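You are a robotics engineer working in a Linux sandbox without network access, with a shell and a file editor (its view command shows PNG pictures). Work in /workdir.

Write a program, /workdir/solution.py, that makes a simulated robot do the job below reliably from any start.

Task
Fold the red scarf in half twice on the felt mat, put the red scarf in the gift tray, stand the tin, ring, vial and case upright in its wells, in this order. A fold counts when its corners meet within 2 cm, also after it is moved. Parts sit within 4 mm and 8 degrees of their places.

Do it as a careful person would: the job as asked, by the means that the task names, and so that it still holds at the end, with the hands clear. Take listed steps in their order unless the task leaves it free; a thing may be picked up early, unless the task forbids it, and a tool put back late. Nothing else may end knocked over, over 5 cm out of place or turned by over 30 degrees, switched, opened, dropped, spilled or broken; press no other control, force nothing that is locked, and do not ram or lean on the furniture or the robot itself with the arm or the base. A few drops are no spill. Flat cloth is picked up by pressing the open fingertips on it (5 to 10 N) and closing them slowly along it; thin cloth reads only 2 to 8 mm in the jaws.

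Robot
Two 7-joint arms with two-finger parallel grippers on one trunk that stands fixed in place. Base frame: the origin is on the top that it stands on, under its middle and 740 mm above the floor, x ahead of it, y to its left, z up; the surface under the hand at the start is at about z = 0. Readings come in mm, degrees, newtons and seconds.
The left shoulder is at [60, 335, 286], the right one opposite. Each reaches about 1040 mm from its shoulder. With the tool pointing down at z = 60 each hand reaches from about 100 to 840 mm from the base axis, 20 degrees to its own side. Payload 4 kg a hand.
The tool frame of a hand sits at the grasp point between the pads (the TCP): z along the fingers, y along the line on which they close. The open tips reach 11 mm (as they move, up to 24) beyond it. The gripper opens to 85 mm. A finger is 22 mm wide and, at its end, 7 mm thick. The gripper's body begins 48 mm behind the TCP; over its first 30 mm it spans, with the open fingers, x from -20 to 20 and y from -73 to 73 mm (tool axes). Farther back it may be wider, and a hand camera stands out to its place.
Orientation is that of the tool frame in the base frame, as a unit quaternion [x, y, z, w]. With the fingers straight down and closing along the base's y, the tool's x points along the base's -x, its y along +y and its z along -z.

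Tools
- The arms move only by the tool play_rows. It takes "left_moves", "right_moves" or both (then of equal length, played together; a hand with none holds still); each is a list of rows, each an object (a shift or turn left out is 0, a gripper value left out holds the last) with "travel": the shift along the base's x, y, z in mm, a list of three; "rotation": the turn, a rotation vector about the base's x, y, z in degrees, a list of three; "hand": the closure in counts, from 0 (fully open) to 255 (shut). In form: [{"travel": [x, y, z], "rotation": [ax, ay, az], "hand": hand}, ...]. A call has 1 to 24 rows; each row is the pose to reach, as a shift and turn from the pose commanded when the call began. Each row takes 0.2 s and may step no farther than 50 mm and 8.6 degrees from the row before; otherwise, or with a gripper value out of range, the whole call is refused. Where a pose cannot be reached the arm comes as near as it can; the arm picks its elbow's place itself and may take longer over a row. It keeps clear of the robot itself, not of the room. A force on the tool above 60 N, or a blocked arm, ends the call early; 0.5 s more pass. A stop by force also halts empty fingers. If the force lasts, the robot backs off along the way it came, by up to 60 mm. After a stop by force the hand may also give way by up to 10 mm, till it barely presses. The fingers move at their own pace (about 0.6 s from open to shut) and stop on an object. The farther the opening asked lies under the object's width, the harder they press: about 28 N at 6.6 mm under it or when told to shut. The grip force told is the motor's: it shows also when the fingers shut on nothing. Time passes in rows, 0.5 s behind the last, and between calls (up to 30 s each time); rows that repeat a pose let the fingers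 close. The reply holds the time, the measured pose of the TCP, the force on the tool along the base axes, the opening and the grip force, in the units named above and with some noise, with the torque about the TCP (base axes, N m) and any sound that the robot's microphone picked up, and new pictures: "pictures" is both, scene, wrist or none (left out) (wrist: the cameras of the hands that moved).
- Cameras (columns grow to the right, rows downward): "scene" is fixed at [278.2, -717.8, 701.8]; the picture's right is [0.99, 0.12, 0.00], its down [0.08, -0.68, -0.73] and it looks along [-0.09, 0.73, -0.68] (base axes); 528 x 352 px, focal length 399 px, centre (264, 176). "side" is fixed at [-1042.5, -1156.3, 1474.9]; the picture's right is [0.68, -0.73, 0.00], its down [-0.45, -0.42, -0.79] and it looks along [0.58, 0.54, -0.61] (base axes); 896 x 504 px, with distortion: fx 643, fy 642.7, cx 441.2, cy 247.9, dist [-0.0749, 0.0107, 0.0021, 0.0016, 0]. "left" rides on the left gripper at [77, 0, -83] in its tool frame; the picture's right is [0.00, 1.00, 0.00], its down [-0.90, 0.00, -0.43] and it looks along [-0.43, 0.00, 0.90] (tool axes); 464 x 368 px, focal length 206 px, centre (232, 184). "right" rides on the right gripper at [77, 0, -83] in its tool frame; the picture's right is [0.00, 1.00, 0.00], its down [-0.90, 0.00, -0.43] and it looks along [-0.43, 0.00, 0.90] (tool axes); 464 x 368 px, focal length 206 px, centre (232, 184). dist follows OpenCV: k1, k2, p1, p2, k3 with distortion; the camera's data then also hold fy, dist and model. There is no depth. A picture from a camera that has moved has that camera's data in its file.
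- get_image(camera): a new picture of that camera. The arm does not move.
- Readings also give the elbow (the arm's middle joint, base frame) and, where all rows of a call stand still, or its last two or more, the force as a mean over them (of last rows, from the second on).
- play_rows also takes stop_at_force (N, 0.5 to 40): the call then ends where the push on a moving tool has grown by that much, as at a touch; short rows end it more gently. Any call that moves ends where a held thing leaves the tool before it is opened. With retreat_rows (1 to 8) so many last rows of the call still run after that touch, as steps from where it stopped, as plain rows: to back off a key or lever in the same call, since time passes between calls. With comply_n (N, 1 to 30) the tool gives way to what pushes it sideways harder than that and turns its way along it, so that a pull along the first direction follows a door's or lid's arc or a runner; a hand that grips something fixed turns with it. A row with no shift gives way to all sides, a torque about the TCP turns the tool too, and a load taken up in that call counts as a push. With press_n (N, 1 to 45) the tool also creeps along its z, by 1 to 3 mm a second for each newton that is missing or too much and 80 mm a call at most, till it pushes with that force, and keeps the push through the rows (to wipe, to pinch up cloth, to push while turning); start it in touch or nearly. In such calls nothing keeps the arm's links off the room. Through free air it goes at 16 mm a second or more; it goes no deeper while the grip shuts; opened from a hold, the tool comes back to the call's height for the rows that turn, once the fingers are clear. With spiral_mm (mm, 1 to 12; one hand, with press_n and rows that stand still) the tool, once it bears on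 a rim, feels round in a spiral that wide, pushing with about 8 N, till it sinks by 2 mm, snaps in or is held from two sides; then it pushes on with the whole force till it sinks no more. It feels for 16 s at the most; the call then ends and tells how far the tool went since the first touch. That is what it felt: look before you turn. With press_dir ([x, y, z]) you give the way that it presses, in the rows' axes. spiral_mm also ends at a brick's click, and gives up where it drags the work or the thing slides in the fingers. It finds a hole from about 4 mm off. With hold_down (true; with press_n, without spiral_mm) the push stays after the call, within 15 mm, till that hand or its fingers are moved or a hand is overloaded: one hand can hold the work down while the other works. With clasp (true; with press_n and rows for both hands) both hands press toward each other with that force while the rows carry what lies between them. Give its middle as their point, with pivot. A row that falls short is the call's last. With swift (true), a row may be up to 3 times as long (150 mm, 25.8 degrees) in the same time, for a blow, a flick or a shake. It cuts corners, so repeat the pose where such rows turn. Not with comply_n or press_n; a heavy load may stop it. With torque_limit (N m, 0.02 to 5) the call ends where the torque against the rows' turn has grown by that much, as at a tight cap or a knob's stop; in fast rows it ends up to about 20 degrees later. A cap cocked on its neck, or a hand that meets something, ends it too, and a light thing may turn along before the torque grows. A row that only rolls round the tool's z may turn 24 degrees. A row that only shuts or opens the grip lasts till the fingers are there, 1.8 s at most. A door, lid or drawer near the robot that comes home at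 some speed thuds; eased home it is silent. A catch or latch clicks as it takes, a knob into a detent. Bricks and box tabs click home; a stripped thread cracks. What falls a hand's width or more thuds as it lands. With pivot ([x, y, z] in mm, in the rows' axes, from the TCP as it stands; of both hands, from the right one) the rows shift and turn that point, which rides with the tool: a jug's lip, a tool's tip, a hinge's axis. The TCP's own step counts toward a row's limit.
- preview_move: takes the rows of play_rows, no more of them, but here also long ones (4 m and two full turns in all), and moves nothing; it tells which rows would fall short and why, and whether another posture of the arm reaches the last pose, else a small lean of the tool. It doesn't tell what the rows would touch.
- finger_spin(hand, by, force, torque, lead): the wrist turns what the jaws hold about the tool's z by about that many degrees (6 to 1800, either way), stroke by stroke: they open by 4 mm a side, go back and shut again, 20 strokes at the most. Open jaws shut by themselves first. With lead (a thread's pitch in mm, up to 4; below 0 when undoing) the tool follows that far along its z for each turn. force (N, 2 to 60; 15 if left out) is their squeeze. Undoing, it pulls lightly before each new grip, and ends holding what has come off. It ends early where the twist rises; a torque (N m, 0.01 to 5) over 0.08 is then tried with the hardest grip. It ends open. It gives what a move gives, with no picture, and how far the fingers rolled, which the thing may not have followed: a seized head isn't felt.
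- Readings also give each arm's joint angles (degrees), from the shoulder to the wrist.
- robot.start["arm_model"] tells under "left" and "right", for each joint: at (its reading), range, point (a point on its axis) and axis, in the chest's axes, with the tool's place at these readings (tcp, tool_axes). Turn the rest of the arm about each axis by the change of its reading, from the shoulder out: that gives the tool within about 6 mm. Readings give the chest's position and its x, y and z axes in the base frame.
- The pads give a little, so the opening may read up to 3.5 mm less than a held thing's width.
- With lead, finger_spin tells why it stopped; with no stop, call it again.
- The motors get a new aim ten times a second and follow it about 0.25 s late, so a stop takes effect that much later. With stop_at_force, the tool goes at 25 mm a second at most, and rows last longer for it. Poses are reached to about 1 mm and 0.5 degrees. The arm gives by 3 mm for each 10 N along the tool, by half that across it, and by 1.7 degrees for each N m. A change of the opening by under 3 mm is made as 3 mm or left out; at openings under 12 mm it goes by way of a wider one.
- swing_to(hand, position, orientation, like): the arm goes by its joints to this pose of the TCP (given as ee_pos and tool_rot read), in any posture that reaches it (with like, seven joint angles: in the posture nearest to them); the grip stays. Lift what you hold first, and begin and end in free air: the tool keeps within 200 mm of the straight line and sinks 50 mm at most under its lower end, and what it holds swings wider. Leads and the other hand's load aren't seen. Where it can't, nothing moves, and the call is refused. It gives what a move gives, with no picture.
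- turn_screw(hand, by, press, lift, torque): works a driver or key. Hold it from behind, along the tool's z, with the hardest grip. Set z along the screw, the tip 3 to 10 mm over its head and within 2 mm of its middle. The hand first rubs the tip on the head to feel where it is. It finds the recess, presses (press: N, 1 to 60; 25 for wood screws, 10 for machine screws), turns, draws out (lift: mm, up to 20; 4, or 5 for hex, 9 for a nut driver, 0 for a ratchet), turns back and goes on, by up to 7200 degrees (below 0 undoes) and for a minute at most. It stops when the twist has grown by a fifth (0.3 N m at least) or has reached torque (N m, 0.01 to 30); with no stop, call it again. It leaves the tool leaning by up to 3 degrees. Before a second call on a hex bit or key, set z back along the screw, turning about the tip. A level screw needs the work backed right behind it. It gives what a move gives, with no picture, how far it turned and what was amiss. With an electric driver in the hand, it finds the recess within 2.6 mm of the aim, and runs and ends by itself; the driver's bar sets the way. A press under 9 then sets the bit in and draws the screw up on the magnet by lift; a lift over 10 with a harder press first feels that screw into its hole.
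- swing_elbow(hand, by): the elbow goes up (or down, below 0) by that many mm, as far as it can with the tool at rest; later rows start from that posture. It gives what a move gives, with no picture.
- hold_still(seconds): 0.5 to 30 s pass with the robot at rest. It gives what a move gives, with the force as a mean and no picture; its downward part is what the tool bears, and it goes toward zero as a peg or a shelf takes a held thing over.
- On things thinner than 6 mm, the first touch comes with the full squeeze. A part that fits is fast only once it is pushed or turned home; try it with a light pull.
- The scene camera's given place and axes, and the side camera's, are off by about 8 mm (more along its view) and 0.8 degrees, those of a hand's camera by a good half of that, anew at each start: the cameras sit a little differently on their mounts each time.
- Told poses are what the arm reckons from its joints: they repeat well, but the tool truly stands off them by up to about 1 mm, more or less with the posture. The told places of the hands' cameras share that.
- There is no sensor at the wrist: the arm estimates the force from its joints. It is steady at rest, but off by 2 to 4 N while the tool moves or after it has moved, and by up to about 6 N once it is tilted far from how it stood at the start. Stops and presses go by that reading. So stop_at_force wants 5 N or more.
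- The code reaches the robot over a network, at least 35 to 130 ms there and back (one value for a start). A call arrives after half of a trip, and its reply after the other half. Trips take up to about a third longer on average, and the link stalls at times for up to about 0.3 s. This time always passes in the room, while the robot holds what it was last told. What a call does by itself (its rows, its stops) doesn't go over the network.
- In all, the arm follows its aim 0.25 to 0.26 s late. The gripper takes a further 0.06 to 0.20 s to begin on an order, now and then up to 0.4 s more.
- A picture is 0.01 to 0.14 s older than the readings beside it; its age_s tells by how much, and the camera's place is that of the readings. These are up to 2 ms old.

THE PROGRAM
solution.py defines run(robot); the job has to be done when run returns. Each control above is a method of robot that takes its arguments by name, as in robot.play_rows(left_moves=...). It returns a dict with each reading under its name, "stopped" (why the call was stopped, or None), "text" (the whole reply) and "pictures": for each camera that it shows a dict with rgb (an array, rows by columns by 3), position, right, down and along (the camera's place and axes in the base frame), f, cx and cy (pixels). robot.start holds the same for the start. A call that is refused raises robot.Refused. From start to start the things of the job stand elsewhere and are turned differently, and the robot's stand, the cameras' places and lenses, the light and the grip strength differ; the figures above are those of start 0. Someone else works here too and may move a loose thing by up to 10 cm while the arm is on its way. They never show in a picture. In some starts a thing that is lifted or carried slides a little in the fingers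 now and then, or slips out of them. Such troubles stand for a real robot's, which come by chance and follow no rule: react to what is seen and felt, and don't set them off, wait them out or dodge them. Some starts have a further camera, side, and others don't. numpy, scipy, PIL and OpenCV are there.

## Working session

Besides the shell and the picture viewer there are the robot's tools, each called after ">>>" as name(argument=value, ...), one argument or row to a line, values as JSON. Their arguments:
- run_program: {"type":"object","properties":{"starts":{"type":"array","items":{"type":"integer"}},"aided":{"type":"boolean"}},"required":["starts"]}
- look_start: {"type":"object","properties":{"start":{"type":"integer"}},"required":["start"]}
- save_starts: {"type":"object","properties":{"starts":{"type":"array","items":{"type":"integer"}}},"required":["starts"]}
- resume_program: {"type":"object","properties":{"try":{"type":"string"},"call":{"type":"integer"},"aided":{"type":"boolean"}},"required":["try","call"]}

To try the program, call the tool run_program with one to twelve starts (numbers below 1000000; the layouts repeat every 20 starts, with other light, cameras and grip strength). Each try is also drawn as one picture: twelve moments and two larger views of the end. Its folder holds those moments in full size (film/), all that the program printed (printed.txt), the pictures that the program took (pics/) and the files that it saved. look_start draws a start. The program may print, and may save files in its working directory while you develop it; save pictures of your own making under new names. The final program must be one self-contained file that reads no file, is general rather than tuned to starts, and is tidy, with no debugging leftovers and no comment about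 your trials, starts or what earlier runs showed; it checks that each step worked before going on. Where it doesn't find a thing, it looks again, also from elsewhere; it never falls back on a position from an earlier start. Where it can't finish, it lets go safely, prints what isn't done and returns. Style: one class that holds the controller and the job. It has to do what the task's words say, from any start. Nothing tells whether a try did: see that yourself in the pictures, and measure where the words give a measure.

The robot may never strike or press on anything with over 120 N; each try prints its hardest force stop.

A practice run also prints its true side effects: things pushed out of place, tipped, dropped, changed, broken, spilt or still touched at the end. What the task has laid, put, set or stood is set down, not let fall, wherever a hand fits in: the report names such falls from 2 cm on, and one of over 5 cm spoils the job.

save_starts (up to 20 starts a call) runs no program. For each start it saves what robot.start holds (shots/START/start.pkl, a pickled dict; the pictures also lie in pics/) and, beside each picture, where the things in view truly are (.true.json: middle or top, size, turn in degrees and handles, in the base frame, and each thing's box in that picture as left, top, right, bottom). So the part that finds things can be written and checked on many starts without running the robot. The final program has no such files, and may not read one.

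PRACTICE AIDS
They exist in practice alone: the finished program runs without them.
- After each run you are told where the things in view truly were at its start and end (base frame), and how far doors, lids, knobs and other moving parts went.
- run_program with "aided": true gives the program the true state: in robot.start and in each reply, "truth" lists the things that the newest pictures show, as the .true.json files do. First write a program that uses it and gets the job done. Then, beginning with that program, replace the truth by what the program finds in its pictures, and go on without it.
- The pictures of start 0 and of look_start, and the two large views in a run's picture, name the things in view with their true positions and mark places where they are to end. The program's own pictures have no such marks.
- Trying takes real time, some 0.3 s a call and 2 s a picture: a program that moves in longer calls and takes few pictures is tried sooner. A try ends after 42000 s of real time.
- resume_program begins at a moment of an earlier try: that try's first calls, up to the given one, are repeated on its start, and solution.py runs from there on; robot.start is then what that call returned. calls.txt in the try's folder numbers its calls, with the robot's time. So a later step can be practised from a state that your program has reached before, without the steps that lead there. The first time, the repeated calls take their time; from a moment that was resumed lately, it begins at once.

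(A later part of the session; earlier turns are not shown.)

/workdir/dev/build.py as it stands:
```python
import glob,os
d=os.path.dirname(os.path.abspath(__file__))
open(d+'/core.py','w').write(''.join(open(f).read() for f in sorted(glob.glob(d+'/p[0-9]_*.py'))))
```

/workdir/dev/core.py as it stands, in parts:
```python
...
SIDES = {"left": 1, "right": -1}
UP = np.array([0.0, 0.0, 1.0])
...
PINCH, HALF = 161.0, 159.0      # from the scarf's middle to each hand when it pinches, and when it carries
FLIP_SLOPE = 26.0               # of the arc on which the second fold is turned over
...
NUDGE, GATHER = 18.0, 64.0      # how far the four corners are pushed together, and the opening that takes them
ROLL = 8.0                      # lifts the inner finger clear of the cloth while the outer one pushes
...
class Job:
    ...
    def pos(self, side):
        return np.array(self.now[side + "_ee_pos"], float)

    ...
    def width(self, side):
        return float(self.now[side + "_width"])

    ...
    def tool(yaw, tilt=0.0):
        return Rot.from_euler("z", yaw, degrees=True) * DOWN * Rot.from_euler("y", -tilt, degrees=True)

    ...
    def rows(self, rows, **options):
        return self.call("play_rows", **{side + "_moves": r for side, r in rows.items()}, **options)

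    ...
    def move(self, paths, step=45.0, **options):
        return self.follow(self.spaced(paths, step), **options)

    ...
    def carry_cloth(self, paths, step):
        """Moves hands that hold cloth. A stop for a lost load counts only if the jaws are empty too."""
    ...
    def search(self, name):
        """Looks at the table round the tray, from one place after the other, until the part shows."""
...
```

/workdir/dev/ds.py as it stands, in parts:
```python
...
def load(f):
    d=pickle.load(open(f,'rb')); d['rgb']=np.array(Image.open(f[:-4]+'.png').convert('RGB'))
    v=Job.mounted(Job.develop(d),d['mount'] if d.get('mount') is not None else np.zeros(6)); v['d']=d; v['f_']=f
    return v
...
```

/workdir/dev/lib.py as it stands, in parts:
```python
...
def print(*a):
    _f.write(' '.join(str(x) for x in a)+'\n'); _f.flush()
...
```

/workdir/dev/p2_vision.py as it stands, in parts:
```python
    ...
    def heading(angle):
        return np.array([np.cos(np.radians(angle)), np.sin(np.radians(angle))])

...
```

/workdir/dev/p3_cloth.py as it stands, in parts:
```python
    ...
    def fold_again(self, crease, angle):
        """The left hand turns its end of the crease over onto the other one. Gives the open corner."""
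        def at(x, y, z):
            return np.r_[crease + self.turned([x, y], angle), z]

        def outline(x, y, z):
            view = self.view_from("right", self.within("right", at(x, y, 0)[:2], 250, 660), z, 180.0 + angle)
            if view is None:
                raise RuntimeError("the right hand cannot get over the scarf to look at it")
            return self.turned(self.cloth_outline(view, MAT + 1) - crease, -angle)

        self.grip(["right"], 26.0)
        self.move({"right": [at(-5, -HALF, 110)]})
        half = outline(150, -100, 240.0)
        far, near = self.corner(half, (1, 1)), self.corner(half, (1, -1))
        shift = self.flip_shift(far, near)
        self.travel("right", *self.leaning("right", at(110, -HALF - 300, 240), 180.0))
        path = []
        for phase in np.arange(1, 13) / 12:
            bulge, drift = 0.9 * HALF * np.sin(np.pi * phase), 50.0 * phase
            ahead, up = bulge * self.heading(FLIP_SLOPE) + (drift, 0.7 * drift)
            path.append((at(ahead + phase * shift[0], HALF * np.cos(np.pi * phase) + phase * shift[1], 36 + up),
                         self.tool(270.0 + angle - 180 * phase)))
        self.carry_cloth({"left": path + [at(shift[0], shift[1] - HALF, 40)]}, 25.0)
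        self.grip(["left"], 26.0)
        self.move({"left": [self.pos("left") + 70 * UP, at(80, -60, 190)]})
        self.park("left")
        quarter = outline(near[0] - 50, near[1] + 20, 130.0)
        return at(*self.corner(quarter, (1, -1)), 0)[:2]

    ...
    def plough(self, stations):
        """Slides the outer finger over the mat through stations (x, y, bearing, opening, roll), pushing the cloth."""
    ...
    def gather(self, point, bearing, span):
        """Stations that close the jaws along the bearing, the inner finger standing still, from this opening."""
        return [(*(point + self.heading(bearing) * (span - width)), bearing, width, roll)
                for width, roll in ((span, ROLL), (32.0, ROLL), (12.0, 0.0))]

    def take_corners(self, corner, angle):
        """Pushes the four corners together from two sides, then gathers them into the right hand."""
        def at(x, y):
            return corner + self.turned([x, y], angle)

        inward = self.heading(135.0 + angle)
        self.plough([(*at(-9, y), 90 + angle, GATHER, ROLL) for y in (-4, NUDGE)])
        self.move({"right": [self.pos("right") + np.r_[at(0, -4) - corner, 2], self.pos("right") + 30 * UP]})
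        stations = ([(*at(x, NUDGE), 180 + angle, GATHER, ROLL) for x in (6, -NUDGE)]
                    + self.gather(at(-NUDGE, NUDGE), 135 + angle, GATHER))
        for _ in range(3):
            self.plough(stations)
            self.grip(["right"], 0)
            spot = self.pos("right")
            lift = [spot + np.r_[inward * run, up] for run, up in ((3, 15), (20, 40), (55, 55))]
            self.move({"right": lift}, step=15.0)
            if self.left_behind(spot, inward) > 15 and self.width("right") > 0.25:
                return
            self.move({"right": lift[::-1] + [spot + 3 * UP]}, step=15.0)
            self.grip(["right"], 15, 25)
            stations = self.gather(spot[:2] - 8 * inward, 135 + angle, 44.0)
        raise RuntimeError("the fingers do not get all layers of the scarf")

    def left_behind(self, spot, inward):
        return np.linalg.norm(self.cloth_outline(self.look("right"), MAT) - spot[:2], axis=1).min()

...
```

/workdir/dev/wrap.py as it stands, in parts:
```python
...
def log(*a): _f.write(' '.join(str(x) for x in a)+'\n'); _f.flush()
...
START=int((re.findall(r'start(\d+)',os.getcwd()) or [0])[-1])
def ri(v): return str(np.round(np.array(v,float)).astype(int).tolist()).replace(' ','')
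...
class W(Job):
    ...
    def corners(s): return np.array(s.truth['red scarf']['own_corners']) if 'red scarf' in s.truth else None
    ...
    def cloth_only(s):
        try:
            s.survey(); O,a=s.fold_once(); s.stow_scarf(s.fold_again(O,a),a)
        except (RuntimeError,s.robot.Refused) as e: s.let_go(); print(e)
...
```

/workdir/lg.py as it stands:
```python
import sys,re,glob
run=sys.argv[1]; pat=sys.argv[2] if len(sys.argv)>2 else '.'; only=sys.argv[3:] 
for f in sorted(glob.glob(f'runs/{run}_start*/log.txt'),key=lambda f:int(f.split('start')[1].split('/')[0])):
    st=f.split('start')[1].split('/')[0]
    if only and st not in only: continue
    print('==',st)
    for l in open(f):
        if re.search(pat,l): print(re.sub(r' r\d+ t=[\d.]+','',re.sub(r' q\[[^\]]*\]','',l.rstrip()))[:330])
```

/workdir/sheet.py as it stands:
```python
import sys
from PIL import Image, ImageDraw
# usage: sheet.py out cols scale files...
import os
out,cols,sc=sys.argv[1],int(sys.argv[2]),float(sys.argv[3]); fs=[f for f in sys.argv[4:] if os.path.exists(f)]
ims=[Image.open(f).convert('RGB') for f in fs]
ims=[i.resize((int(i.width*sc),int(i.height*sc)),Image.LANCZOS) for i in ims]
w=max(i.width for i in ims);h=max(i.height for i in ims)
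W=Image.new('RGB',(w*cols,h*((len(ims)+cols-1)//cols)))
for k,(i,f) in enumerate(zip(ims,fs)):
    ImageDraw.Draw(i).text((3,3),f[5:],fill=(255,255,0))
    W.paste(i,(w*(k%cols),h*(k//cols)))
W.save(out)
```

```bash
cd /workdir
cat > dev/flips.py <<'E'
import re,glob,sys,numpy as np
for r in sys.argv[1:]:
  for f in sorted(glob.glob(f'/workdir/runs/{r}_start*/log.txt')):
    L=open(f).read().split('\n'); S=None; pre=None; seq=[]
    for l in L:
        m=re.search(r' S(\[\[.*?\]\]) top(\d+)',l)
        if m: S=np.array(eval(m.group(1))); top=m.group(2)
        if l.startswith('R lay1'): pre=S.copy(); O=S[0,:2]-np.array(eval(l.split()[2]))[0]; t0=top; w=None
        if pre is not None and 'fold_again' in l and re.search(r' l\[',l):
            seq.append((re.search(r' l\[.*?\] F(\[.*?\]) w([\d.]+)',l).groups(),S.copy(),top))
        if l.startswith('R flip'):
            P=pre[:,:2]-O; Q=S[:,:2]-O; M=P*[1,-1]; a=seq[0][1][:,:2]-O
            print(f[14:-8].replace('_start',' ').ljust(8),'d0',Q[0]-M[0],'d3',Q[3]-M[3],'d1',Q[1]-P[1],'| held d0',a[0]-M[0],'d3',a[3]-M[3],'z',seq[0][1][[0,3],2],'w',seq[0][0][1],'top',top); break
E
python3 dev/flips.py 039 040
```

```text
039 10   d0 [6 2] d3 [-7 -4] d1 [0 0] | held d0 [45 33] d3 [33 29] z [4 3] w 1.6 top 26
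039 13   d0 [-1 -3] d3 [-20 -12] d1 [0 0] | held d0 [41 30] d3 [23 18] z [3 3] w 1.6 top 26
039 17   d0 [4 1] d3 [-6 -3] d1 [0 0] | held d0 [44 34] d3 [36 32] z [4 3] w 1.5 top 23
039 18   d0 [5 7] d3 [-22 -14] d1 [0 1] | held d0 [43 39] d3 [20 17] z [4 3] w 1.6 top 51
039 180  d0 [ 2 -2] d3 [-11 -10] d1 [-1 -1] | held d0 [43 29] d3 [31 21] z [4 3] w 1.4 top 30
039 2    d0 [5 4] d3 [-19 -10] d1 [ 0 -1] | held d0 [43 33] d3 [21 18] z [3 3] w 1.5 top 25
039 3    d0 [ 0 -4] d3 [-21 -19] d1 [-2  0] | held d0 [38 27] d3 [22 12] z [3 3] w 1.5 top 27
039 5    d0 [6 0] d3 [-20 -15] d1 [0 1] | held d0 [43 33] d3 [20 15] z [3 3] w 1.5 top 39
039 7    d0 [-2 -6] d3 [-30 -23] d1 [-1  1] | held d0 [39 28] d3 [13 10] z [3 3] w 1.6 top 25
039 760  d0 [6 1] d3 [-12  -7] d1 [0 0] | held d0 [46 34] d3 [30 26] z [3 3] w 2.0 top 35
039 8    d0 [6 2] d3 [-9 -6] d1 [0 0] | held d0 [45 31] d3 [33 25] z [4 3] w 1.6 top 26
040 0    d0 [1 1] d3 [-17 -10] d1 [0 0] | held d0 [41 32] d3 [25 18] z [3 3] w 1.6 top 26
040 120  d0 [7 5] d3 [-17 -10] d1 [0 0] | held d0 [46 38] d3 [24 21] z [4 3] w 1.5 top 50
040 140  d0 [1 0] d3 [-20 -10] d1 [-1  0] | held d0 [45 38] d3 [25 27] z [3 3] w 2.1 top 28
040 160  d0 [ 2 -1] d3 [-25 -15] d1 [-1  0] | held d0 [41 33] d3 [18 15] z [3 3] w 1.7 top 42
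040 180  d0 [ 3 -2] d3 [-19 -12] d1 [-1 -2] | held d0 [45 38] d3 [25 25] z [3 3] w 1.4 top 45
040 20   d0 [2 1] d3 [-5 -2] d1 [-2  0] | held d0 [42 35] d3 [35 32] z [4 3] w 1.6 top 24
040 200  d0 [7 6] d3 [-1  3] d1 [0 0] | held d0 [46 39] d3 [40 39] z [4 3] w 1.7 top 26
040 220  d0 [2 2] d3 [-10  -3] d1 [0 1] | held d0 [41 33] d3 [28 26] z [3 3] w 1.6 top 25
040 40   d0 [6 6] d3 [-5  2] d1 [-1 -1] | held d0 [46 38] d3 [35 34] z [4 3] w 2.0 top 23
040 60   d0 [7 5] d3 [-6 -1] d1 [0 0] | held d0 [45 37] d3 [32 33] z [4 3] w 1.6 top 42
040 80   d0 [6 4] d3 [-19  -9] d1 [1 0] | held d0 [44 34] d3 [22 19] z [4 3] w 1.5 top 29
```

```bash
cd /workdir && f=""; for s in 039_start7 039_start18 040_start160 039_start17 040_start200 040_start20; do f="$f $(ls runs/$s/v*_outline_right.png | tail -1)"; done; python3 sheet.py pics/a.png 3 1 $f; python3 lg.py 039 'fold_again|fold_once' 7 | cut -c1-220
```

```text
== 7
[25 fold_once ] l[398.6,514.2,130.2] F[-2,-2,1] w85.1 g0
[26 fold_once ] r[400.3,192.1,130.3] F[-1,0,-1] w85.1 g0
[34 fold_once ] l[590.2,487.2,231.3] F[-2,-1,-3] w1.6 g36 r[589.9,165.9,226.8] F[0,1,0] w2.1 g4 S[[583,508,49],[546,160,59],[590,144,52],[615,502,46]] top220 op0.1
[35 fold_once ] l[590.4,486.9,234.7] F[-1,0,-1] w1.6 g35 r[590.6,168.7,235.5] F[-1,1,0] w2.1 g4 S[[586,506,52],[543,161,70],[584,142,61],[598,500,48]] top228 op0.09
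[36 fold_once ] l[590.4,487.0,234.8] F[-1,0,-1] w1.6 g35 r[590.5,168.8,235.8] F[-1,1,0] w2.1 g4 S[[587,506,52],[544,161,70],[585,142,62],[600,500,48]] top228 op0.1
[37 fold_once ] l[309.8,488.1,36.5] F[0,-2,0] w1.6 g36 r[309.8,169.3,35.7] F[-1,0,0] w2.1 g4 S[[461,509,3],[461,149,3],[463,140,4],[474,500,3]] top25 op0.48
[38 fold_again ] r[309.8,169.3,35.6] F[-1,0,0] w26.0 g0 S[[461,510,3],[460,150,3],[463,142,4],[474,502,3]] top25 op0.48
[39 fold_again ] r[304.7,169.9,110.3] F[0,1,-1] w26.0 g0
[42 fold_again ] r[419.4,-131.0,240.5] F[-2,1,-1] w85.1 g0
[43 fold_again ] l[359.6,171.2,70.7] F[0,-2,1] w1.6 g36 S[[500,177,3],[460,150,3],[461,138,4],[487,168,3]] top58 op0.27
[44 fold_again ] l[309.3,172.4,40.2] F[0,-1,0] w1.6 g36 S[[459,142,4],[460,150,3],[459,138,3],[444,135,4]] top28 op0.25
[45 fold_again ] l[309.5,172.3,40.2] F[0,-1,0] w25.5 g0 S[[459,143,4],[460,150,3],[459,138,3],[444,135,4]] top25 op0.25
[46 fold_again ] l[389.7,269.2,190.4] F[-1,-1,0] w25.5 g0
```

View /workdir/pics/a.png

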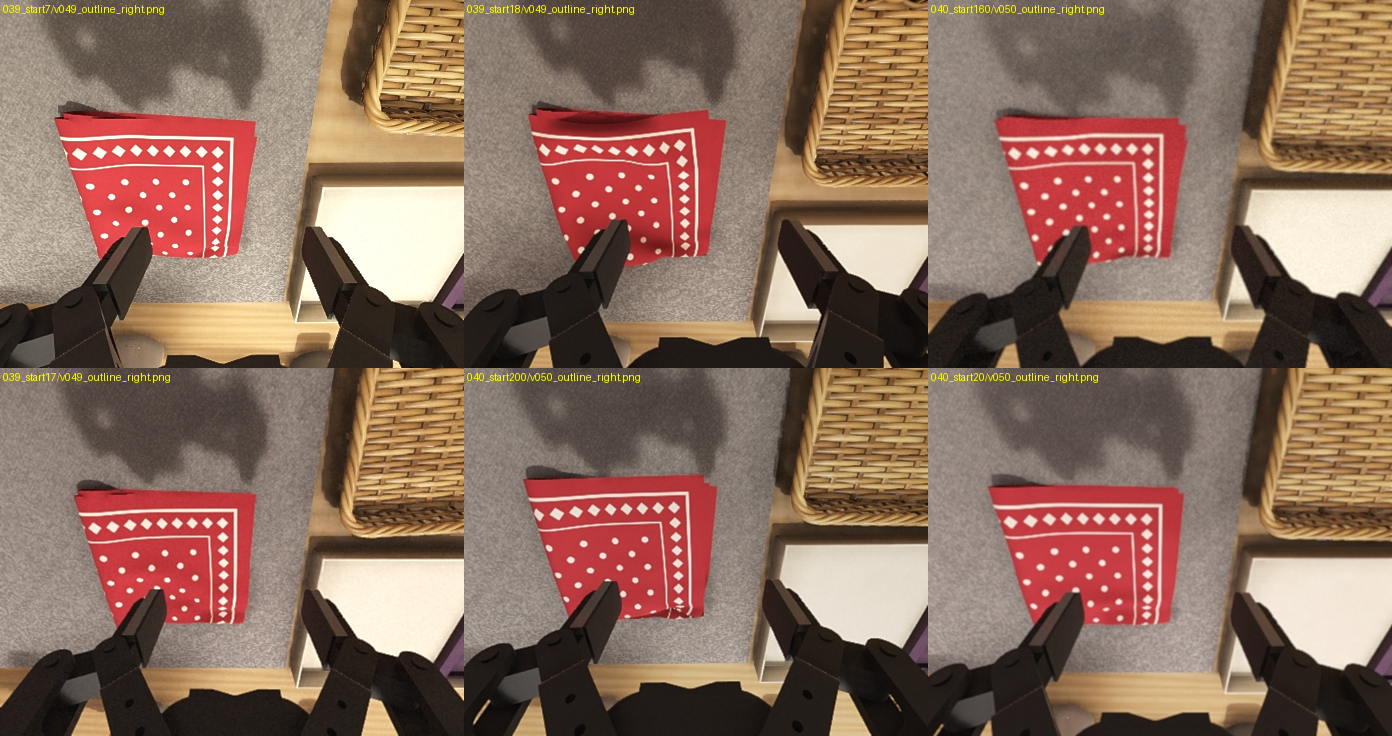

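```bash
cd /workdir && grep -n "def resumed" -A14 dev/exp.py; sed -n 36,46p runs/039_start7/calls.txt | cut -c1-120; python3 - <<'E'
import re,glob,numpy as np
for r in ('039','040'):
  for f in sorted(glob.glob(f'/workdir/runs/{r}_start*/log.txt')):
    L=[l for l in open(f) if ' fold_once ' in l and ' S[' in l]
    S=[np.array(eval(re.search(r' S(\[\[.*?\]\]) top',l).group(1))) for l in L[-2:]]
    print(f[14:-8],'hang dz',S[0][3,2]-S[0][0,2],S[0][2,2]-S[0][1,2],'dx',S[0][0,0]-S[0][3,0],S[0][1,0]-S[0][2,0],'lay',S[1][0,0]-S[1][3,0],S[1][1,0]-S[1][2,0])
E
```

```text
124:def resumed(robot):
125-    base=pickle.load(open('/workdir/shots/0/start.pkl','rb'))
126-    class R:
127-        def __getattr__(s,k): return getattr(robot,k)
128-    r=R(); r.start={**base,**robot.start}; b=X(r); b.inward=135.; b.scarf={h:np.array([400,353,0.]) for h in SIDES}
129-    b.rows({'right':[{}]},pictures='scene')
130-    return b
131-RUN=int(re.findall(r'/(\d+)_start',os.getcwd())[-1])
132-def curl(s,push=6.,path=((4,4),(8,9),(14,14)),lean=2.,F=6.):
133-    tip,mean=s.tipspot(); u=np.r_[s.heading(s.inward),0]; hinge=np.cross(u,UP)
134-    rot=Rot.from_rotvec(-hinge*np.radians(lean))*s.tool(225.)
135-    p=np.r_[tip,MAT]-u*(7+4)-rot.apply(UP)*24
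136-    s.travel('right',p+90*UP,rot,grip=0.); s.state('before',tip)
137-    s.move({'right':[(p+a*UP,rot) for a in (30,1.5)]}); s.press({'right':[{}]*4},F)
138-    inner=s.turned(s.corners()[:,:2]-tip,-s.inward)[:,0].max()
36 88.9 s play_rows
37 92.8 s play_rows
38 93.8 s play_rows
39 94.8 s play_rows
40 98.0 s play_rows
41 98.7 s play_rows
42 101.4 s play_rows
43 106.8 s play_rows
44 108.0 s play_rows
45 109.0 s play_rows
46 110.7 s play_rows
039_start1 hang dz -34 -28 dx -1 -44 lay -31 -13
039_start10 hang dz -3 -8 dx 0 -41 lay -10 -4
039_start13 hang dz -3 -2 dx -6 -1 lay -6 -5
039_start17 hang dz -5 -7 dx 0 -15 lay -10 -9
039_start18 hang dz -2 -3 dx 0 -44 lay -10 -5
039_start180 hang dz -3 -8 dx -1 0 lay -7 -2
039_start2 hang dz -5 5 dx -2 -2 lay -11 0
039_start3 hang dz 0 -6 dx -1 -45 lay -3 1
039_start5 hang dz -3 -3 dx -5 1 lay -10 0
039_start7 hang dz -4 -8 dx -13 -41 lay -13 -2
039_start760 hang dz -4 -9 dx 1 -48 lay -8 -9
039_start8 hang dz -2 -8 dx -39 -38 lay -7 -3
040_start0 hang dz 3 -7 dx 0 -56 lay 0 -3
040_start100 hang dz -4 -4 dx 0 -43 lay -5 -11
040_start120 hang dz -2 -10 dx 0 -40 lay -11 -11
040_start140 hang dz -5 -6 dx 1 -51 lay -11 0
040_start160 hang dz -3 -11 dx 0 -63 lay -5 -7
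040_start180 hang dz -4 -14 dx -1 -64 lay -12 -12
040_start20 hang dz -3 -5 dx 0 -42 lay -2 3
040_start200 hang dz 2 -5 dx 0 -39 lay -3 -3
040_start220 hang dz -1 -10 dx 0 -59 lay -5 -4
040_start40 hang dz 1 4 dx 0 -26 lay -6 1
040_start60 hang dz -4 -9 dx 0 -52 lay -10 -8
040_start80 hang dz -3 -10 dx -9 -58 lay -10 -10
```

```bash
cd /workdir && cat > dev/exp4.py <<'E'
from wrap import *
RUN=int(re.findall(r'/(\d+)_start',os.getcwd())[-1])
def resumed(robot,cls=W):
    base=pickle.load(open('/workdir/shots/0/start.pkl','rb'))
    class R:
        def __getattr__(s,k): return getattr(robot,k)
    r=R(); r.start={**base,**robot.start}; b=cls(r); b.scarf={h:np.array([400,353,0.]) for h in SIDES}
    b.rows({'right':[{}]},pictures='scene')
    return b
def flip(s,O,slope=26,rho=.9,drift=50,lift=.7,yaw1=90,step=25,chunks=1,extra=(),endz=40,z0=36,ypow=1,tilt=0,name=''):
    at=lambda x,y,z: np.r_[O+[x,y],z]
    P=s.corners()[:,:2]-O; M=P*[1,-1]
    def note(t):
        Q=s.corners()-np.r_[O,0]; log('R',t,'d0',ri(Q[0,:2]-M[0]),'d3-d0',ri(Q[3,:2]-M[3]-Q[0,:2]+M[0]),'z',ri(Q[[0,3],2]),'d1',ri(Q[1,:2]-P[1]),'top',s.truth['red scarf']['top_z'],'w',s.width('left'))
    log('R var',name,'pre',ri(P[0]-P[3]))
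    path=[]
    for ph in np.arange(1,13)/12:
        bulge,d=rho*HALF*np.sin(np.pi*ph),drift*ph
        ahead,up=bulge*s.heading(slope)+(d,lift*d)
        path.append((at(ahead,HALF*np.cos(np.pi*ph)+2*ph,z0+up),s.tool(270-(270-yaw1)*ph**ypow,tilt*ph)))
    for k,c in enumerate(np.array_split(np.arange(12),chunks)):
        s.carry_cloth({'left':[path[i] for i in c]+([at(0,2-HALF,endz)] if chunks==1 and not extra else [])},step)
        if chunks>1: note(f'c{k}')
    if chunks>1 or extra:
        for p in extra: s.carry_cloth({'left':[at(*p)]},step); note(str(p))
        s.carry_cloth({'left':[at(0,2-HALF,endz)]},step)
    s.rows({'left':[{}]}); note('END')
E
cat > solution.py <<'E'
import sys; sys.path.insert(0,'/workdir/dev')
from exp4 import *
V=[dict(chunks=6),dict(slope=42),dict(extra=[(0,-157,45),(80,-135,90),(110,-90,110),(50,-157,70)]),dict(yaw1=135),dict(rho=1.,drift=25),dict(step=49)]
def run(robot):
    s=resumed(robot); v=V[(RUN-41)%len(V)]; flip(s,s.pos('left')[:2]-[0,HALF],name=str(v),**v)
E
```

```text
(no output)
```

>>> resume_program(
  try="039_start7",
  call=42,
  aided=true,
)

```text
start 7: the program ran to its end; ended at 113 s after 9 calls; force stops 0; side effects: neckerchief is still touched; picture: runs/041_start7/film.png
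truly, at the start (base frame, mm): red scarf middle [400.0, 353.0, 3.0], its own corners [[220.0, 533.0, 3.0], [220.0, 173.0, 3.0], [580.0, 173.0, 3.0], [580.0, 533.0, 3.0]], 100% lying open; felt mat top [460.0, 373.0, 3.0], turned 90.0 degrees; gift tray top [292.0, -37.0, 4.0], turned 90.0 degrees; hair pin tin middle [210.0, -329.0, 13.0], turned -32.0 degrees; wooden scarf ring middle [321.0, -326.0, 13.0], turned -25.0 degrees; glitter vial middle [134.0, -225.0, 21.0], turned 160.0 degrees; brooch case middle [548.0, -322.0, 15.0], turned -35.0 degrees; small wicker basket middle [529.0, -102.0, 20.0], turned -93.0 degrees; gift tray middle [292.0, -77.0, 15.0], turned -90.0 degrees
truly, at the end (base frame, mm): red scarf middle [377.0, 233.0, 8.0], its own corners [[460.0, 145.0, 5.0], [460.0, 150.0, 3.0], [458.0, 136.0, 3.0], [445.0, 138.0, 4.0]], 25% lying open; felt mat top [460.0, 373.0, 3.0], turned 90.0 degrees; gift tray top [292.0, -37.0, 4.0], turned 90.0 degrees; hair pin tin middle [210.0, -329.0, 13.0], turned -32.0 degrees; wooden scarf ring middle [321.0, -326.0, 13.0], turned -25.0 degrees; glitter vial middle [134.0, -225.0, 21.0], turned 160.0 degrees; brooch case middle [548.0, -322.0, 15.0], turned -35.0 degrees; small wicker basket middle [529.0, -102.0, 20.0], turned -93.0 degrees; gift tray middle [292.0, -77.0, 15.0], turned -90.0 degrees; bare hair stick middle [232.0, -446.0, 22.0], turned -90.0 degrees
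```

>>> resume_program(
  try="039_start7",
  call=42,
  aided=true,
)

```text
start 7: the program ran to its end; ended at 110 s after 4 calls; force stops 0; side effects: neckerchief is still touched; picture: runs/042_start7/film.png
truly, at the start (base frame, mm): red scarf middle [400.0, 353.0, 3.0], its own corners [[220.0, 533.0, 3.0], [220.0, 173.0, 3.0], [580.0, 173.0, 3.0], [580.0, 533.0, 3.0]], 100% lying open; felt mat top [460.0, 373.0, 3.0], turned 90.0 degrees; gift tray top [292.0, -37.0, 4.0], turned 90.0 degrees; hair pin tin middle [210.0, -329.0, 13.0], turned -32.0 degrees; wooden scarf ring middle [321.0, -326.0, 13.0], turned -25.0 degrees; glitter vial middle [134.0, -225.0, 21.0], turned 160.0 degrees; brooch case middle [548.0, -322.0, 15.0], turned -35.0 degrees; small wicker basket middle [529.0, -102.0, 20.0], turned -93.0 degrees; gift tray middle [292.0, -77.0, 15.0], turned -90.0 degrees
truly, at the end (base frame, mm): red scarf middle [378.0, 233.0, 7.0], its own corners [[459.0, 144.0, 4.0], [460.0, 150.0, 3.0], [460.0, 140.0, 4.0], [451.0, 142.0, 4.0]], 24% lying open; felt mat top [460.0, 373.0, 3.0], turned 90.0 degrees; gift tray top [292.0, -37.0, 4.0], turned 90.0 degrees; hair pin tin middle [210.0, -329.0, 13.0], turned -32.0 degrees; wooden scarf ring middle [321.0, -326.0, 13.0], turned -25.0 degrees; glitter vial middle [134.0, -225.0, 21.0], turned 160.0 degrees; brooch case middle [548.0, -322.0, 15.0], turned -35.0 degrees; small wicker basket middle [529.0, -102.0, 20.0], turned -93.0 degrees; gift tray middle [292.0, -77.0, 15.0], turned -90.0 degrees; bare hair stick middle [232.0, -446.0, 22.0], turned -90.0 degrees
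```

>>> resume_program(
  try="039_start7",
  call=42,
  aided=true,
)

```text
start 7: the program ran to its end; ended at 115 s after 8 calls; force stops 0; side effects: neckerchief is still touched; picture: runs/043_start7/film.png
truly, at the start (base frame, mm): red scarf middle [400.0, 353.0, 3.0], its own corners [[220.0, 533.0, 3.0], [220.0, 173.0, 3.0], [580.0, 173.0, 3.0], [580.0, 533.0, 3.0]], 100% lying open; felt mat top [460.0, 373.0, 3.0], turned 90.0 degrees; gift tray top [292.0, -37.0, 4.0], turned 90.0 degrees; hair pin tin middle [210.0, -329.0, 13.0], turned -32.0 degrees; wooden scarf ring middle [321.0, -326.0, 13.0], turned -25.0 degrees; glitter vial middle [134.0, -225.0, 21.0], turned 160.0 degrees; brooch case middle [548.0, -322.0, 15.0], turned -35.0 degrees; small wicker basket middle [529.0, -102.0, 20.0], turned -93.0 degrees; gift tray middle [292.0, -77.0, 15.0], turned -90.0 degrees
truly, at the end (base frame, mm): red scarf middle [378.0, 231.0, 8.0], its own corners [[461.0, 141.0, 4.0], [460.0, 150.0, 3.0], [460.0, 138.0, 4.0], [443.0, 135.0, 4.0]], 24% lying open; felt mat top [460.0, 373.0, 3.0], turned 90.0 degrees; gift tray top [292.0, -37.0, 4.0], turned 90.0 degrees; hair pin tin middle [210.0, -329.0, 13.0], turned -32.0 degrees; wooden scarf ring middle [321.0, -326.0, 13.0], turned -25.0 degrees; glitter vial middle [134.0, -225.0, 21.0], turned 160.0 degrees; brooch case middle [548.0, -322.0, 15.0], turned -35.0 degrees; small wicker basket middle [529.0, -102.0, 20.0], turned -93.0 degrees; gift tray middle [292.0, -77.0, 15.0], turned -90.0 degrees; bare hair stick middle [232.0, -446.0, 22.0], turned -90.0 degrees
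```

>>> resume_program(
  try="039_start7",
  call=42,
  aided=true,
)

```text
start 7: the program ran to its end; ended at 110 s after 4 calls; force stops 0; side effects: neckerchief is still touched; picture: runs/044_start7/film.png
truly, at the start (base frame, mm): red scarf middle [400.0, 353.0, 3.0], its own corners [[220.0, 533.0, 3.0], [220.0, 173.0, 3.0], [580.0, 173.0, 3.0], [580.0, 533.0, 3.0]], 100% lying open; felt mat top [460.0, 373.0, 3.0], turned 90.0 degrees; gift tray top [292.0, -37.0, 4.0], turned 90.0 degrees; hair pin tin middle [210.0, -329.0, 13.0], turned -32.0 degrees; wooden scarf ring middle [321.0, -326.0, 13.0], turned -25.0 degrees; glitter vial middle [134.0, -225.0, 21.0], turned 160.0 degrees; brooch case middle [548.0, -322.0, 15.0], turned -35.0 degrees; small wicker basket middle [529.0, -102.0, 20.0], turned -93.0 degrees; gift tray middle [292.0, -77.0, 15.0], turned -90.0 degrees
truly, at the end (base frame, mm): red scarf middle [376.0, 229.0, 7.0], its own corners [[459.0, 140.0, 4.0], [460.0, 150.0, 3.0], [459.0, 138.0, 3.0], [432.0, 123.0, 3.0]], 25% lying open; felt mat top [460.0, 373.0, 3.0], turned 90.0 degrees; gift tray top [292.0, -37.0, 4.0], turned 90.0 degrees; hair pin tin middle [210.0, -329.0, 13.0], turned -32.0 degrees; wooden scarf ring middle [321.0, -326.0, 13.0], turned -25.0 degrees; glitter vial middle [134.0, -225.0, 21.0], turned 160.0 degrees; brooch case middle [548.0, -322.0, 15.0], turned -35.0 degrees; small wicker basket middle [529.0, -102.0, 20.0], turned -93.0 degrees; gift tray middle [292.0, -77.0, 15.0], turned -90.0 degrees; bare hair stick middle [232.0, -446.0, 22.0], turned -90.0 degrees
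```

>>> resume_program(
  try="039_start7",
  call=42,
  aided=true,
)

```text
start 7: the program ran to its end; ended at 110 s after 4 calls; force stops 0; side effects: neckerchief is still touched; picture: runs/045_start7/film.png
truly, at the start (base frame, mm): red scarf middle [400.0, 353.0, 3.0], its own corners [[220.0, 533.0, 3.0], [220.0, 173.0, 3.0], [580.0, 173.0, 3.0], [580.0, 533.0, 3.0]], 100% lying open; felt mat top [460.0, 373.0, 3.0], turned 90.0 degrees; gift tray top [292.0, -37.0, 4.0], turned 90.0 degrees; hair pin tin middle [210.0, -329.0, 13.0], turned -32.0 degrees; wooden scarf ring middle [321.0, -326.0, 13.0], turned -25.0 degrees; glitter vial middle [134.0, -225.0, 21.0], turned 160.0 degrees; brooch case middle [548.0, -322.0, 15.0], turned -35.0 degrees; small wicker basket middle [529.0, -102.0, 20.0], turned -93.0 degrees; gift tray middle [292.0, -77.0, 15.0], turned -90.0 degrees
truly, at the end (base frame, mm): red scarf middle [378.0, 233.0, 7.0], its own corners [[462.0, 145.0, 4.0], [460.0, 150.0, 3.0], [459.0, 137.0, 3.0], [445.0, 136.0, 4.0]], 25% lying open; felt mat top [460.0, 373.0, 3.0], turned 90.0 degrees; gift tray top [292.0, -37.0, 4.0], turned 90.0 degrees; hair pin tin middle [210.0, -329.0, 13.0], turned -32.0 degrees; wooden scarf ring middle [321.0, -326.0, 13.0], turned -25.0 degrees; glitter vial middle [134.0, -225.0, 21.0], turned 160.0 degrees; brooch case middle [548.0, -322.0, 15.0], turned -35.0 degrees; small wicker basket middle [529.0, -102.0, 20.0], turned -93.0 degrees; gift tray middle [292.0, -77.0, 15.0], turned -90.0 degrees; bare hair stick middle [232.0, -446.0, 22.0], turned -90.0 degrees
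```

>>> resume_program(
  try="039_start7",
  call=42,
  aided=true,
)

```text
start 7: the program ran to its end; ended at 110 s after 4 calls; force stops 0; side effects: neckerchief is still touched; picture: runs/046_start7/film.png
truly, at the start (base frame, mm): red scarf middle [400.0, 353.0, 3.0], its own corners [[220.0, 533.0, 3.0], [220.0, 173.0, 3.0], [580.0, 173.0, 3.0], [580.0, 533.0, 3.0]], 100% lying open; felt mat top [460.0, 373.0, 3.0], turned 90.0 degrees; gift tray top [292.0, -37.0, 4.0], turned 90.0 degrees; hair pin tin middle [210.0, -329.0, 13.0], turned -32.0 degrees; wooden scarf ring middle [321.0, -326.0, 13.0], turned -25.0 degrees; glitter vial middle [134.0, -225.0, 21.0], turned 160.0 degrees; brooch case middle [548.0, -322.0, 15.0], turned -35.0 degrees; small wicker basket middle [529.0, -102.0, 20.0], turned -93.0 degrees; gift tray middle [292.0, -77.0, 15.0], turned -90.0 degrees
truly, at the end (base frame, mm): red scarf middle [377.0, 232.0, 8.0], its own corners [[460.0, 144.0, 4.0], [460.0, 150.0, 3.0], [460.0, 138.0, 4.0], [444.0, 136.0, 4.0]], 25% lying open; felt mat top [460.0, 373.0, 3.0], turned 90.0 degrees; gift tray top [292.0, -37.0, 4.0], turned 90.0 degrees; hair pin tin middle [210.0, -329.0, 13.0], turned -32.0 degrees; wooden scarf ring middle [321.0, -326.0, 13.0], turned -25.0 degrees; glitter vial middle [134.0, -225.0, 21.0], turned 160.0 degrees; brooch case middle [548.0, -322.0, 15.0], turned -35.0 degrees; small wicker basket middle [529.0, -102.0, 20.0], turned -93.0 degrees; gift tray middle [292.0, -77.0, 15.0], turned -90.0 degrees; bare hair stick middle [232.0, -446.0, 22.0], turned -90.0 degrees
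```

```bash
cd /workdir; for r in 041 042 043 044 045 046; do python3 lg.py $r '^R' | grep -v ==; done; python3 lg.py 041 ' S\[' | sed 's/F\[.*\] w/ w/' | cut -c1-170
```

```text
R var {'chunks': 6} pre [-13,8]
R c0 d0 [3,362] d3-d0 [6,-22] z [3,4] d1 [0,0] top 62.0 w 1.6
R c1 d0 [4,362] d3-d0 [3,-22] z [3,7] d1 [0,0] top 90.0 w 1.6
R c2 d0 [54,295] d3-d0 [-7,-34] z [3,3] d1 [0,0] top 104.0 w 1.6
R c3 d0 [86,186] d3-d0 [-22,-34] z [3,3] d1 [0,0] top 102.0 w 1.6
R c4 d0 [74,88] d3-d0 [-24,-24] z [4,3] d1 [0,0] top 84.0 w 1.6
R c5 d0 [41,31] d3-d0 [-25,-18] z [4,3] d1 [0,0] top 59.0 w 1.6
R END d0 [-1,-3] d3-d0 [-28,-15] z [5,4] d1 [0,0] top 29.0 w 1.6
R var {'slope': 42} pre [-13,8]
R END d0 [-2,-4] d3-d0 [-21,-10] z [4,4] d1 [0,0] top 27.0 w 1.6
R var {'extra': [(0, -157, 45), (80, -135, 90), (110, -90, 110), (50, -157, 70)]} pre [-13,8]
R (0, -157, 45) d0 [-2,-5] d3-d0 [-28,-14] z [4,4] d1 [0,0] top 33.0 w 1.6
R (80, -135, 90) d0 [4,3] d3-d0 [-33,-20] z [4,4] d1 [0,0] top 78.0 w 1.6
R (110, -90, 110) d0 [11,13] d3-d0 [-41,-24] z [4,13] d1 [0,0] top 98.0 w 1.6
R (50, -157, 70) d0 [20,9] d3-d0 [-44,-25] z [4,4] d1 [0,0] top 57.0 w 1.6
R END d0 [0,-7] d3-d0 [-31,-14] z [4,4] d1 [0,0] top 36.0 w 1.6
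R var {'yaw1': 135} pre [-13,8]
R END d0 [-2,-8] d3-d0 [-40,-25] z [4,3] d1 [0,0] top 28.0 w 1.6
R var {'rho': 1.0, 'drift': 25} pre [-13,8]
R END d0 [1,-3] d3-d0 [-30,-17] z [4,4] d1 [0,0] top 27.0 w 1.6
R var {'step': 49} pre [-13,8]
R END d0 [-1,-4] d3-d0 [-29,-16] z [4,4] d1 [0,0] top 28.0 w 1.6
== 7
[1 resumed ] r[419.6,-130.2,240.5]  w85.1 g0 S[[461,510,3],[460,150,3],[463,142,4],[474,502,3]] top25 op0.48 tin[210,-329,13]y-32t0 ring[321,-326,13]y-25t0 vial[134,-225,
[2 flip ] l[383.7,466.7,73.3]  w1.6 g36 S[[464,510,3],[460,150,3],[461,137,3],[483,496,4]] top62 op0.44
[3 flip ] l[438.1,408.8,102.1]  w1.6 g36 S[[465,510,3],[460,150,3],[461,137,4],[481,496,7]] top90 op0.4
[4 flip ] l[463.6,329.7,116.0]  w1.6 g35 S[[515,443,3],[460,150,3],[461,136,3],[521,417,3]] top104 op0.36
[5 flip ] l[454.9,251.0,113.9]  w1.6 g36 S[[547,334,3],[460,150,3],[460,136,3],[538,308,3]] top102 op0.34
[6 flip ] l[416.7,193.2,96.1]  w1.6 g36 S[[535,236,4],[460,150,3],[460,136,4],[524,220,3]] top84 op0.31
[7 flip ] l[360.6,171.6,70.7]  w1.6 g36 S[[502,179,4],[460,150,3],[460,136,4],[490,169,3]] top59 op0.28
[8 flip ] l[310.4,172.6,40.9]  w1.6 g36 S[[460,145,5],[460,150,3],[458,136,3],[445,138,4]] top29 op0.25
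```

```bash
cd /workdir
cat > solution.py <<'E'
import sys; sys.path.insert(0,'/workdir/dev')
from exp4 import *
V=[dict(yaw1=45),dict(yaw1=10),dict(yaw1=45,slope=42),dict(yaw1=90,ypow=.5)]
def run(robot):
    s=resumed(robot); v=V[(RUN-47)%len(V)]; flip(s,s.pos('left')[:2]-[0,HALF],name=str(v),**v)
E
```

```text
(no output)
```

>>> resume_program(
  try="039_start7",
  call=42,
  aided=true,
)

```text
start 7: the program ran to its end; ended at 112 s after 4 calls; force stops 0; side effects: neckerchief is still touched; picture: runs/047_start7/film.png
truly, at the start (base frame, mm): red scarf middle [400.0, 353.0, 3.0], its own corners [[220.0, 533.0, 3.0], [220.0, 173.0, 3.0], [580.0, 173.0, 3.0], [580.0, 533.0, 3.0]], 100% lying open; felt mat top [460.0, 373.0, 3.0], turned 90.0 degrees; gift tray top [292.0, -37.0, 4.0], turned 90.0 degrees; hair pin tin middle [210.0, -329.0, 13.0], turned -32.0 degrees; wooden scarf ring middle [321.0, -326.0, 13.0], turned -25.0 degrees; glitter vial middle [134.0, -225.0, 21.0], turned 160.0 degrees; brooch case middle [548.0, -322.0, 15.0], turned -35.0 degrees; small wicker basket middle [529.0, -102.0, 20.0], turned -93.0 degrees; gift tray middle [292.0, -77.0, 15.0], turned -90.0 degrees
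truly, at the end (base frame, mm): red scarf middle [378.0, 228.0, 10.0], its own corners [[449.0, 132.0, 11.0], [460.0, 149.0, 3.0], [458.0, 135.0, 3.0], [443.0, 132.0, 4.0]], 24% lying open; felt mat top [460.0, 373.0, 3.0], turned 90.0 degrees; gift tray top [292.0, -37.0, 4.0], turned 90.0 degrees; hair pin tin middle [210.0, -329.0, 13.0], turned -32.0 degrees; wooden scarf ring middle [321.0, -326.0, 13.0], turned -25.0 degrees; glitter vial middle [134.0, -225.0, 21.0], turned 160.0 degrees; brooch case middle [548.0, -322.0, 15.0], turned -35.0 degrees; small wicker basket middle [529.0, -102.0, 20.0], turned -93.0 degrees; gift tray middle [292.0, -77.0, 15.0], turned -90.0 degrees; bare hair stick middle [232.0, -446.0, 22.0], turned -90.0 degrees
```

>>> resume_program(
  try="039_start7",
  call=42,
  aided=true,
)

```text
start 7: the program ran to its end; ended at 112 s after 4 calls; force stops 0; side effects: neckerchief is still touched; picture: runs/048_start7/film.png
truly, at the start (base frame, mm): red scarf middle [400.0, 353.0, 3.0], its own corners [[220.0, 533.0, 3.0], [220.0, 173.0, 3.0], [580.0, 173.0, 3.0], [580.0, 533.0, 3.0]], 100% lying open; felt mat top [460.0, 373.0, 3.0], turned 90.0 degrees; gift tray top [292.0, -37.0, 4.0], turned 90.0 degrees; hair pin tin middle [210.0, -329.0, 13.0], turned -32.0 degrees; wooden scarf ring middle [321.0, -326.0, 13.0], turned -25.0 degrees; glitter vial middle [134.0, -225.0, 21.0], turned 160.0 degrees; brooch case middle [548.0, -322.0, 15.0], turned -35.0 degrees; small wicker basket middle [529.0, -102.0, 20.0], turned -93.0 degrees; gift tray middle [292.0, -77.0, 15.0], turned -90.0 degrees
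truly, at the end (base frame, mm): red scarf middle [377.0, 224.0, 13.0], its own corners [[434.0, 124.0, 3.0], [460.0, 149.0, 3.0], [455.0, 133.0, 3.0], [439.0, 135.0, 4.0]], 23% lying open; felt mat top [460.0, 373.0, 3.0], turned 90.0 degrees; gift tray top [292.0, -37.0, 4.0], turned 90.0 degrees; hair pin tin middle [210.0, -329.0, 13.0], turned -32.0 degrees; wooden scarf ring middle [321.0, -326.0, 13.0], turned -25.0 degrees; glitter vial middle [134.0, -225.0, 21.0], turned 160.0 degrees; brooch case middle [548.0, -322.0, 15.0], turned -35.0 degrees; small wicker basket middle [529.0, -102.0, 20.0], turned -93.0 degrees; gift tray middle [292.0, -77.0, 15.0], turned -90.0 degrees; bare hair stick middle [232.0, -446.0, 22.0], turned -90.0 degrees
```

>>> resume_program(
  try="039_start7",
  call=42,
  aided=true,
)

```text
start 7: the program ran to its end; ended at 112 s after 4 calls; force stops 0; side effects: neckerchief is still touched; picture: runs/049_start7/film.png
truly, at the start (base frame, mm): red scarf middle [400.0, 353.0, 3.0], its own corners [[220.0, 533.0, 3.0], [220.0, 173.0, 3.0], [580.0, 173.0, 3.0], [580.0, 533.0, 3.0]], 100% lying open; felt mat top [460.0, 373.0, 3.0], turned 90.0 degrees; gift tray top [292.0, -37.0, 4.0], turned 90.0 degrees; hair pin tin middle [210.0, -329.0, 13.0], turned -32.0 degrees; wooden scarf ring middle [321.0, -326.0, 13.0], turned -25.0 degrees; glitter vial middle [134.0, -225.0, 21.0], turned 160.0 degrees; brooch case middle [548.0, -322.0, 15.0], turned -35.0 degrees; small wicker basket middle [529.0, -102.0, 20.0], turned -93.0 degrees; gift tray middle [292.0, -77.0, 15.0], turned -90.0 degrees
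truly, at the end (base frame, mm): red scarf middle [378.0, 228.0, 11.0], its own corners [[450.0, 137.0, 22.0], [460.0, 150.0, 3.0], [459.0, 138.0, 3.0], [453.0, 142.0, 4.0]], 23% lying open; felt mat top [460.0, 373.0, 3.0], turned 90.0 degrees; gift tray top [292.0, -37.0, 4.0], turned 90.0 degrees; hair pin tin middle [210.0, -329.0, 13.0], turned -32.0 degrees; wooden scarf ring middle [321.0, -326.0, 13.0], turned -25.0 degrees; glitter vial middle [134.0, -225.0, 21.0], turned 160.0 degrees; brooch case middle [548.0, -322.0, 15.0], turned -35.0 degrees; small wicker basket middle [529.0, -102.0, 20.0], turned -93.0 degrees; gift tray middle [292.0, -77.0, 15.0], turned -90.0 degrees; bare hair stick middle [232.0, -446.0, 22.0], turned -90.0 degrees
```

>>> resume_program(
  try="039_start7",
  call=42,
  aided=true,
)

```text
start 7: the program ran to its end; ended at 111 s after 4 calls; force stops 0; side effects: neckerchief is still touched; picture: runs/050_start7/film.png
truly, at the start (base frame, mm): red scarf middle [400.0, 353.0, 3.0], its own corners [[220.0, 533.0, 3.0], [220.0, 173.0, 3.0], [580.0, 173.0, 3.0], [580.0, 533.0, 3.0]], 100% lying open; felt mat top [460.0, 373.0, 3.0], turned 90.0 degrees; gift tray top [292.0, -37.0, 4.0], turned 90.0 degrees; hair pin tin middle [210.0, -329.0, 13.0], turned -32.0 degrees; wooden scarf ring middle [321.0, -326.0, 13.0], turned -25.0 degrees; glitter vial middle [134.0, -225.0, 21.0], turned 160.0 degrees; brooch case middle [548.0, -322.0, 15.0], turned -35.0 degrees; small wicker basket middle [529.0, -102.0, 20.0], turned -93.0 degrees; gift tray middle [292.0, -77.0, 15.0], turned -90.0 degrees
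truly, at the end (base frame, mm): red scarf middle [376.0, 235.0, 8.0], its own corners [[457.0, 141.0, 4.0], [454.0, 151.0, 3.0], [453.0, 141.0, 4.0], [452.0, 141.0, 4.0]], 24% lying open; felt mat top [460.0, 373.0, 3.0], turned 90.0 degrees; gift tray top [292.0, -37.0, 4.0], turned 90.0 degrees; hair pin tin middle [210.0, -329.0, 13.0], turned -32.0 degrees; wooden scarf ring middle [321.0, -326.0, 13.0], turned -25.0 degrees; glitter vial middle [134.0, -225.0, 21.0], turned 160.0 degrees; brooch case middle [548.0, -322.0, 15.0], turned -35.0 degrees; small wicker basket middle [529.0, -102.0, 20.0], turned -93.0 degrees; gift tray middle [292.0, -77.0, 15.0], turned -90.0 degrees; bare hair stick middle [232.0, -446.0, 22.0], turned -90.0 degrees
```

```bash
cd /workdir && for r in 047 048 049 050; do python3 lg.py $r '^R' | grep -v ==; done; for s in 039_start17 040_start200 040_start160; do grep "fold_again" runs/$s/log.txt | cut -c1-50 | tr '\n' '|' | cut -c1-250; echo; done
```

```text
R var {'yaw1': 45} pre [-13,8]
R END d0 [-12,-16] d3-d0 [-19,-8] z [11,4] d1 [0,-1] top 39.0 w 1.6
R var {'yaw1': 10} pre [-13,8]
R END d0 [-27,-24] d3-d0 [-8,3] z [3,4] d1 [0,-1] top 49.0 w 1.6
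R var {'yaw1': 45, 'slope': 42} pre [-13,8]
R END d0 [-11,-11] d3-d0 [-10,-3] z [22,4] d1 [0,0] top 44.0 w 1.6
R var {'yaw1': 90, 'ypow': 0.5} pre [-13,8]
R END d0 [-4,-7] d3-d0 [-18,-8] z [4,4] d1 [-6,1] top 28.0 w 1.6
[38 fold_again ] r6 t=95.4 r[309.5,168.5,35.8] F[0|[39 fold_again ] r8 t=97.1 r[305.5,169.2,109.3] F[|[42 fold_again ] r12 t=104.8 r[418.9,-131.4,240.5]|[43 fold_again ] r33 t=110.3 l[359.7,170.7,70.9] F|[44 fold_again ] r8 t=111.5 l[309.9,170.5,40.4

[39 fold_again ] r7 t=91.5 r[310.3,168.8,36.7] F[-|[40 fold_again ] r5 t=92.5 r[304.7,168.9,109.2] F[|[43 fold_again ] r16 t=99.3 r[420.9,-130.3,240.3] |[44 fold_again ] r43 t=104.7 l[359.9,173.6,71.6] F|[45 fold_again ] r13 t=105.9 l[310.0,173.8,39.

[39 fold_again ] r7 t=95.9 r[310.6,168.8,35.6] F[2|[40 fold_again ] r7 t=96.9 r[305.8,168.2,110.5] F[|[43 fold_again ] r14 t=103.3 r[421.6,-130.4,240.2]|[44 fold_again ] r41 t=108.7 l[360.8,173.1,70.7] F|[45 fold_again ] r9 t=109.8 l[309.4,173.0,40.5
```

```bash
cd /workdir
python3 - <<'E'
p='/workdir/dev/p3_cloth.py'; s=open(p).read()
s=s.replace("ahead, up = bulge * self.heading(FLIP_SLOPE)","ahead, up = bulge * self.heading(self.slope)")
s=s.replace("self.tool(270.0 + angle - 180 * phase)))","self.tool(270.0 + angle - self.sweep * phase ** self.lead)))")
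s=s.replace("self.left_behind(spot, inward) > 15","self.left_behind(spot, inward) > 28")
s=s.replace('''        self.plough([(*at(-9, y), 90 + angle, GATHER, ROLL) for y in (-4, NUDGE)])
        self.move({"right": [self.pos("right") + np.r_[at(0, -4) - corner, 2], self.pos("right") + 30 * UP]})
        stations = ([(*at(x, NUDGE), 180 + angle, GATHER, ROLL) for x in (6, -NUDGE)]
                    + self.gather(at(-NUDGE, NUDGE), 135 + angle, GATHER))
''','''        if self.sides:
            self.plough([(*at(-9, y), 90 + angle, GATHER, ROLL) for y in (-4, NUDGE)])
            self.move({"right": [self.pos("right") + np.r_[at(0, -4) - corner, 2], self.pos("right") + 30 * UP]})
            stations = [(*at(x, NUDGE), 180 + angle, GATHER, ROLL) for x in (6, -NUDGE)]
        else:
            stations = [(*at(4, -4), 135 + angle, GATHER, ROLL)]
        stations += self.gather(at(-NUDGE - self.extra, NUDGE + self.extra), 135 + angle, GATHER)
''')
open(p,'w').write(s)
E
python3 dev/build.py; cat > solution.py <<'E'
import sys; sys.path.insert(0,'/workdir/dev')
from wrap import *
def run(robot):
    z=W(robot); k=START//20
    z.slope,z.lead,z.sweep=[(40.,1.,180.),(26.,.55,180.),(38.,.65,185.)][k%3]
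    z.sides,z.extra=False,[0.,8.][k//3%2]
    log('R var',z.slope,z.lead,z.sweep,z.sides,z.extra); z.cloth_only()
E
```

```text
(no output)
```

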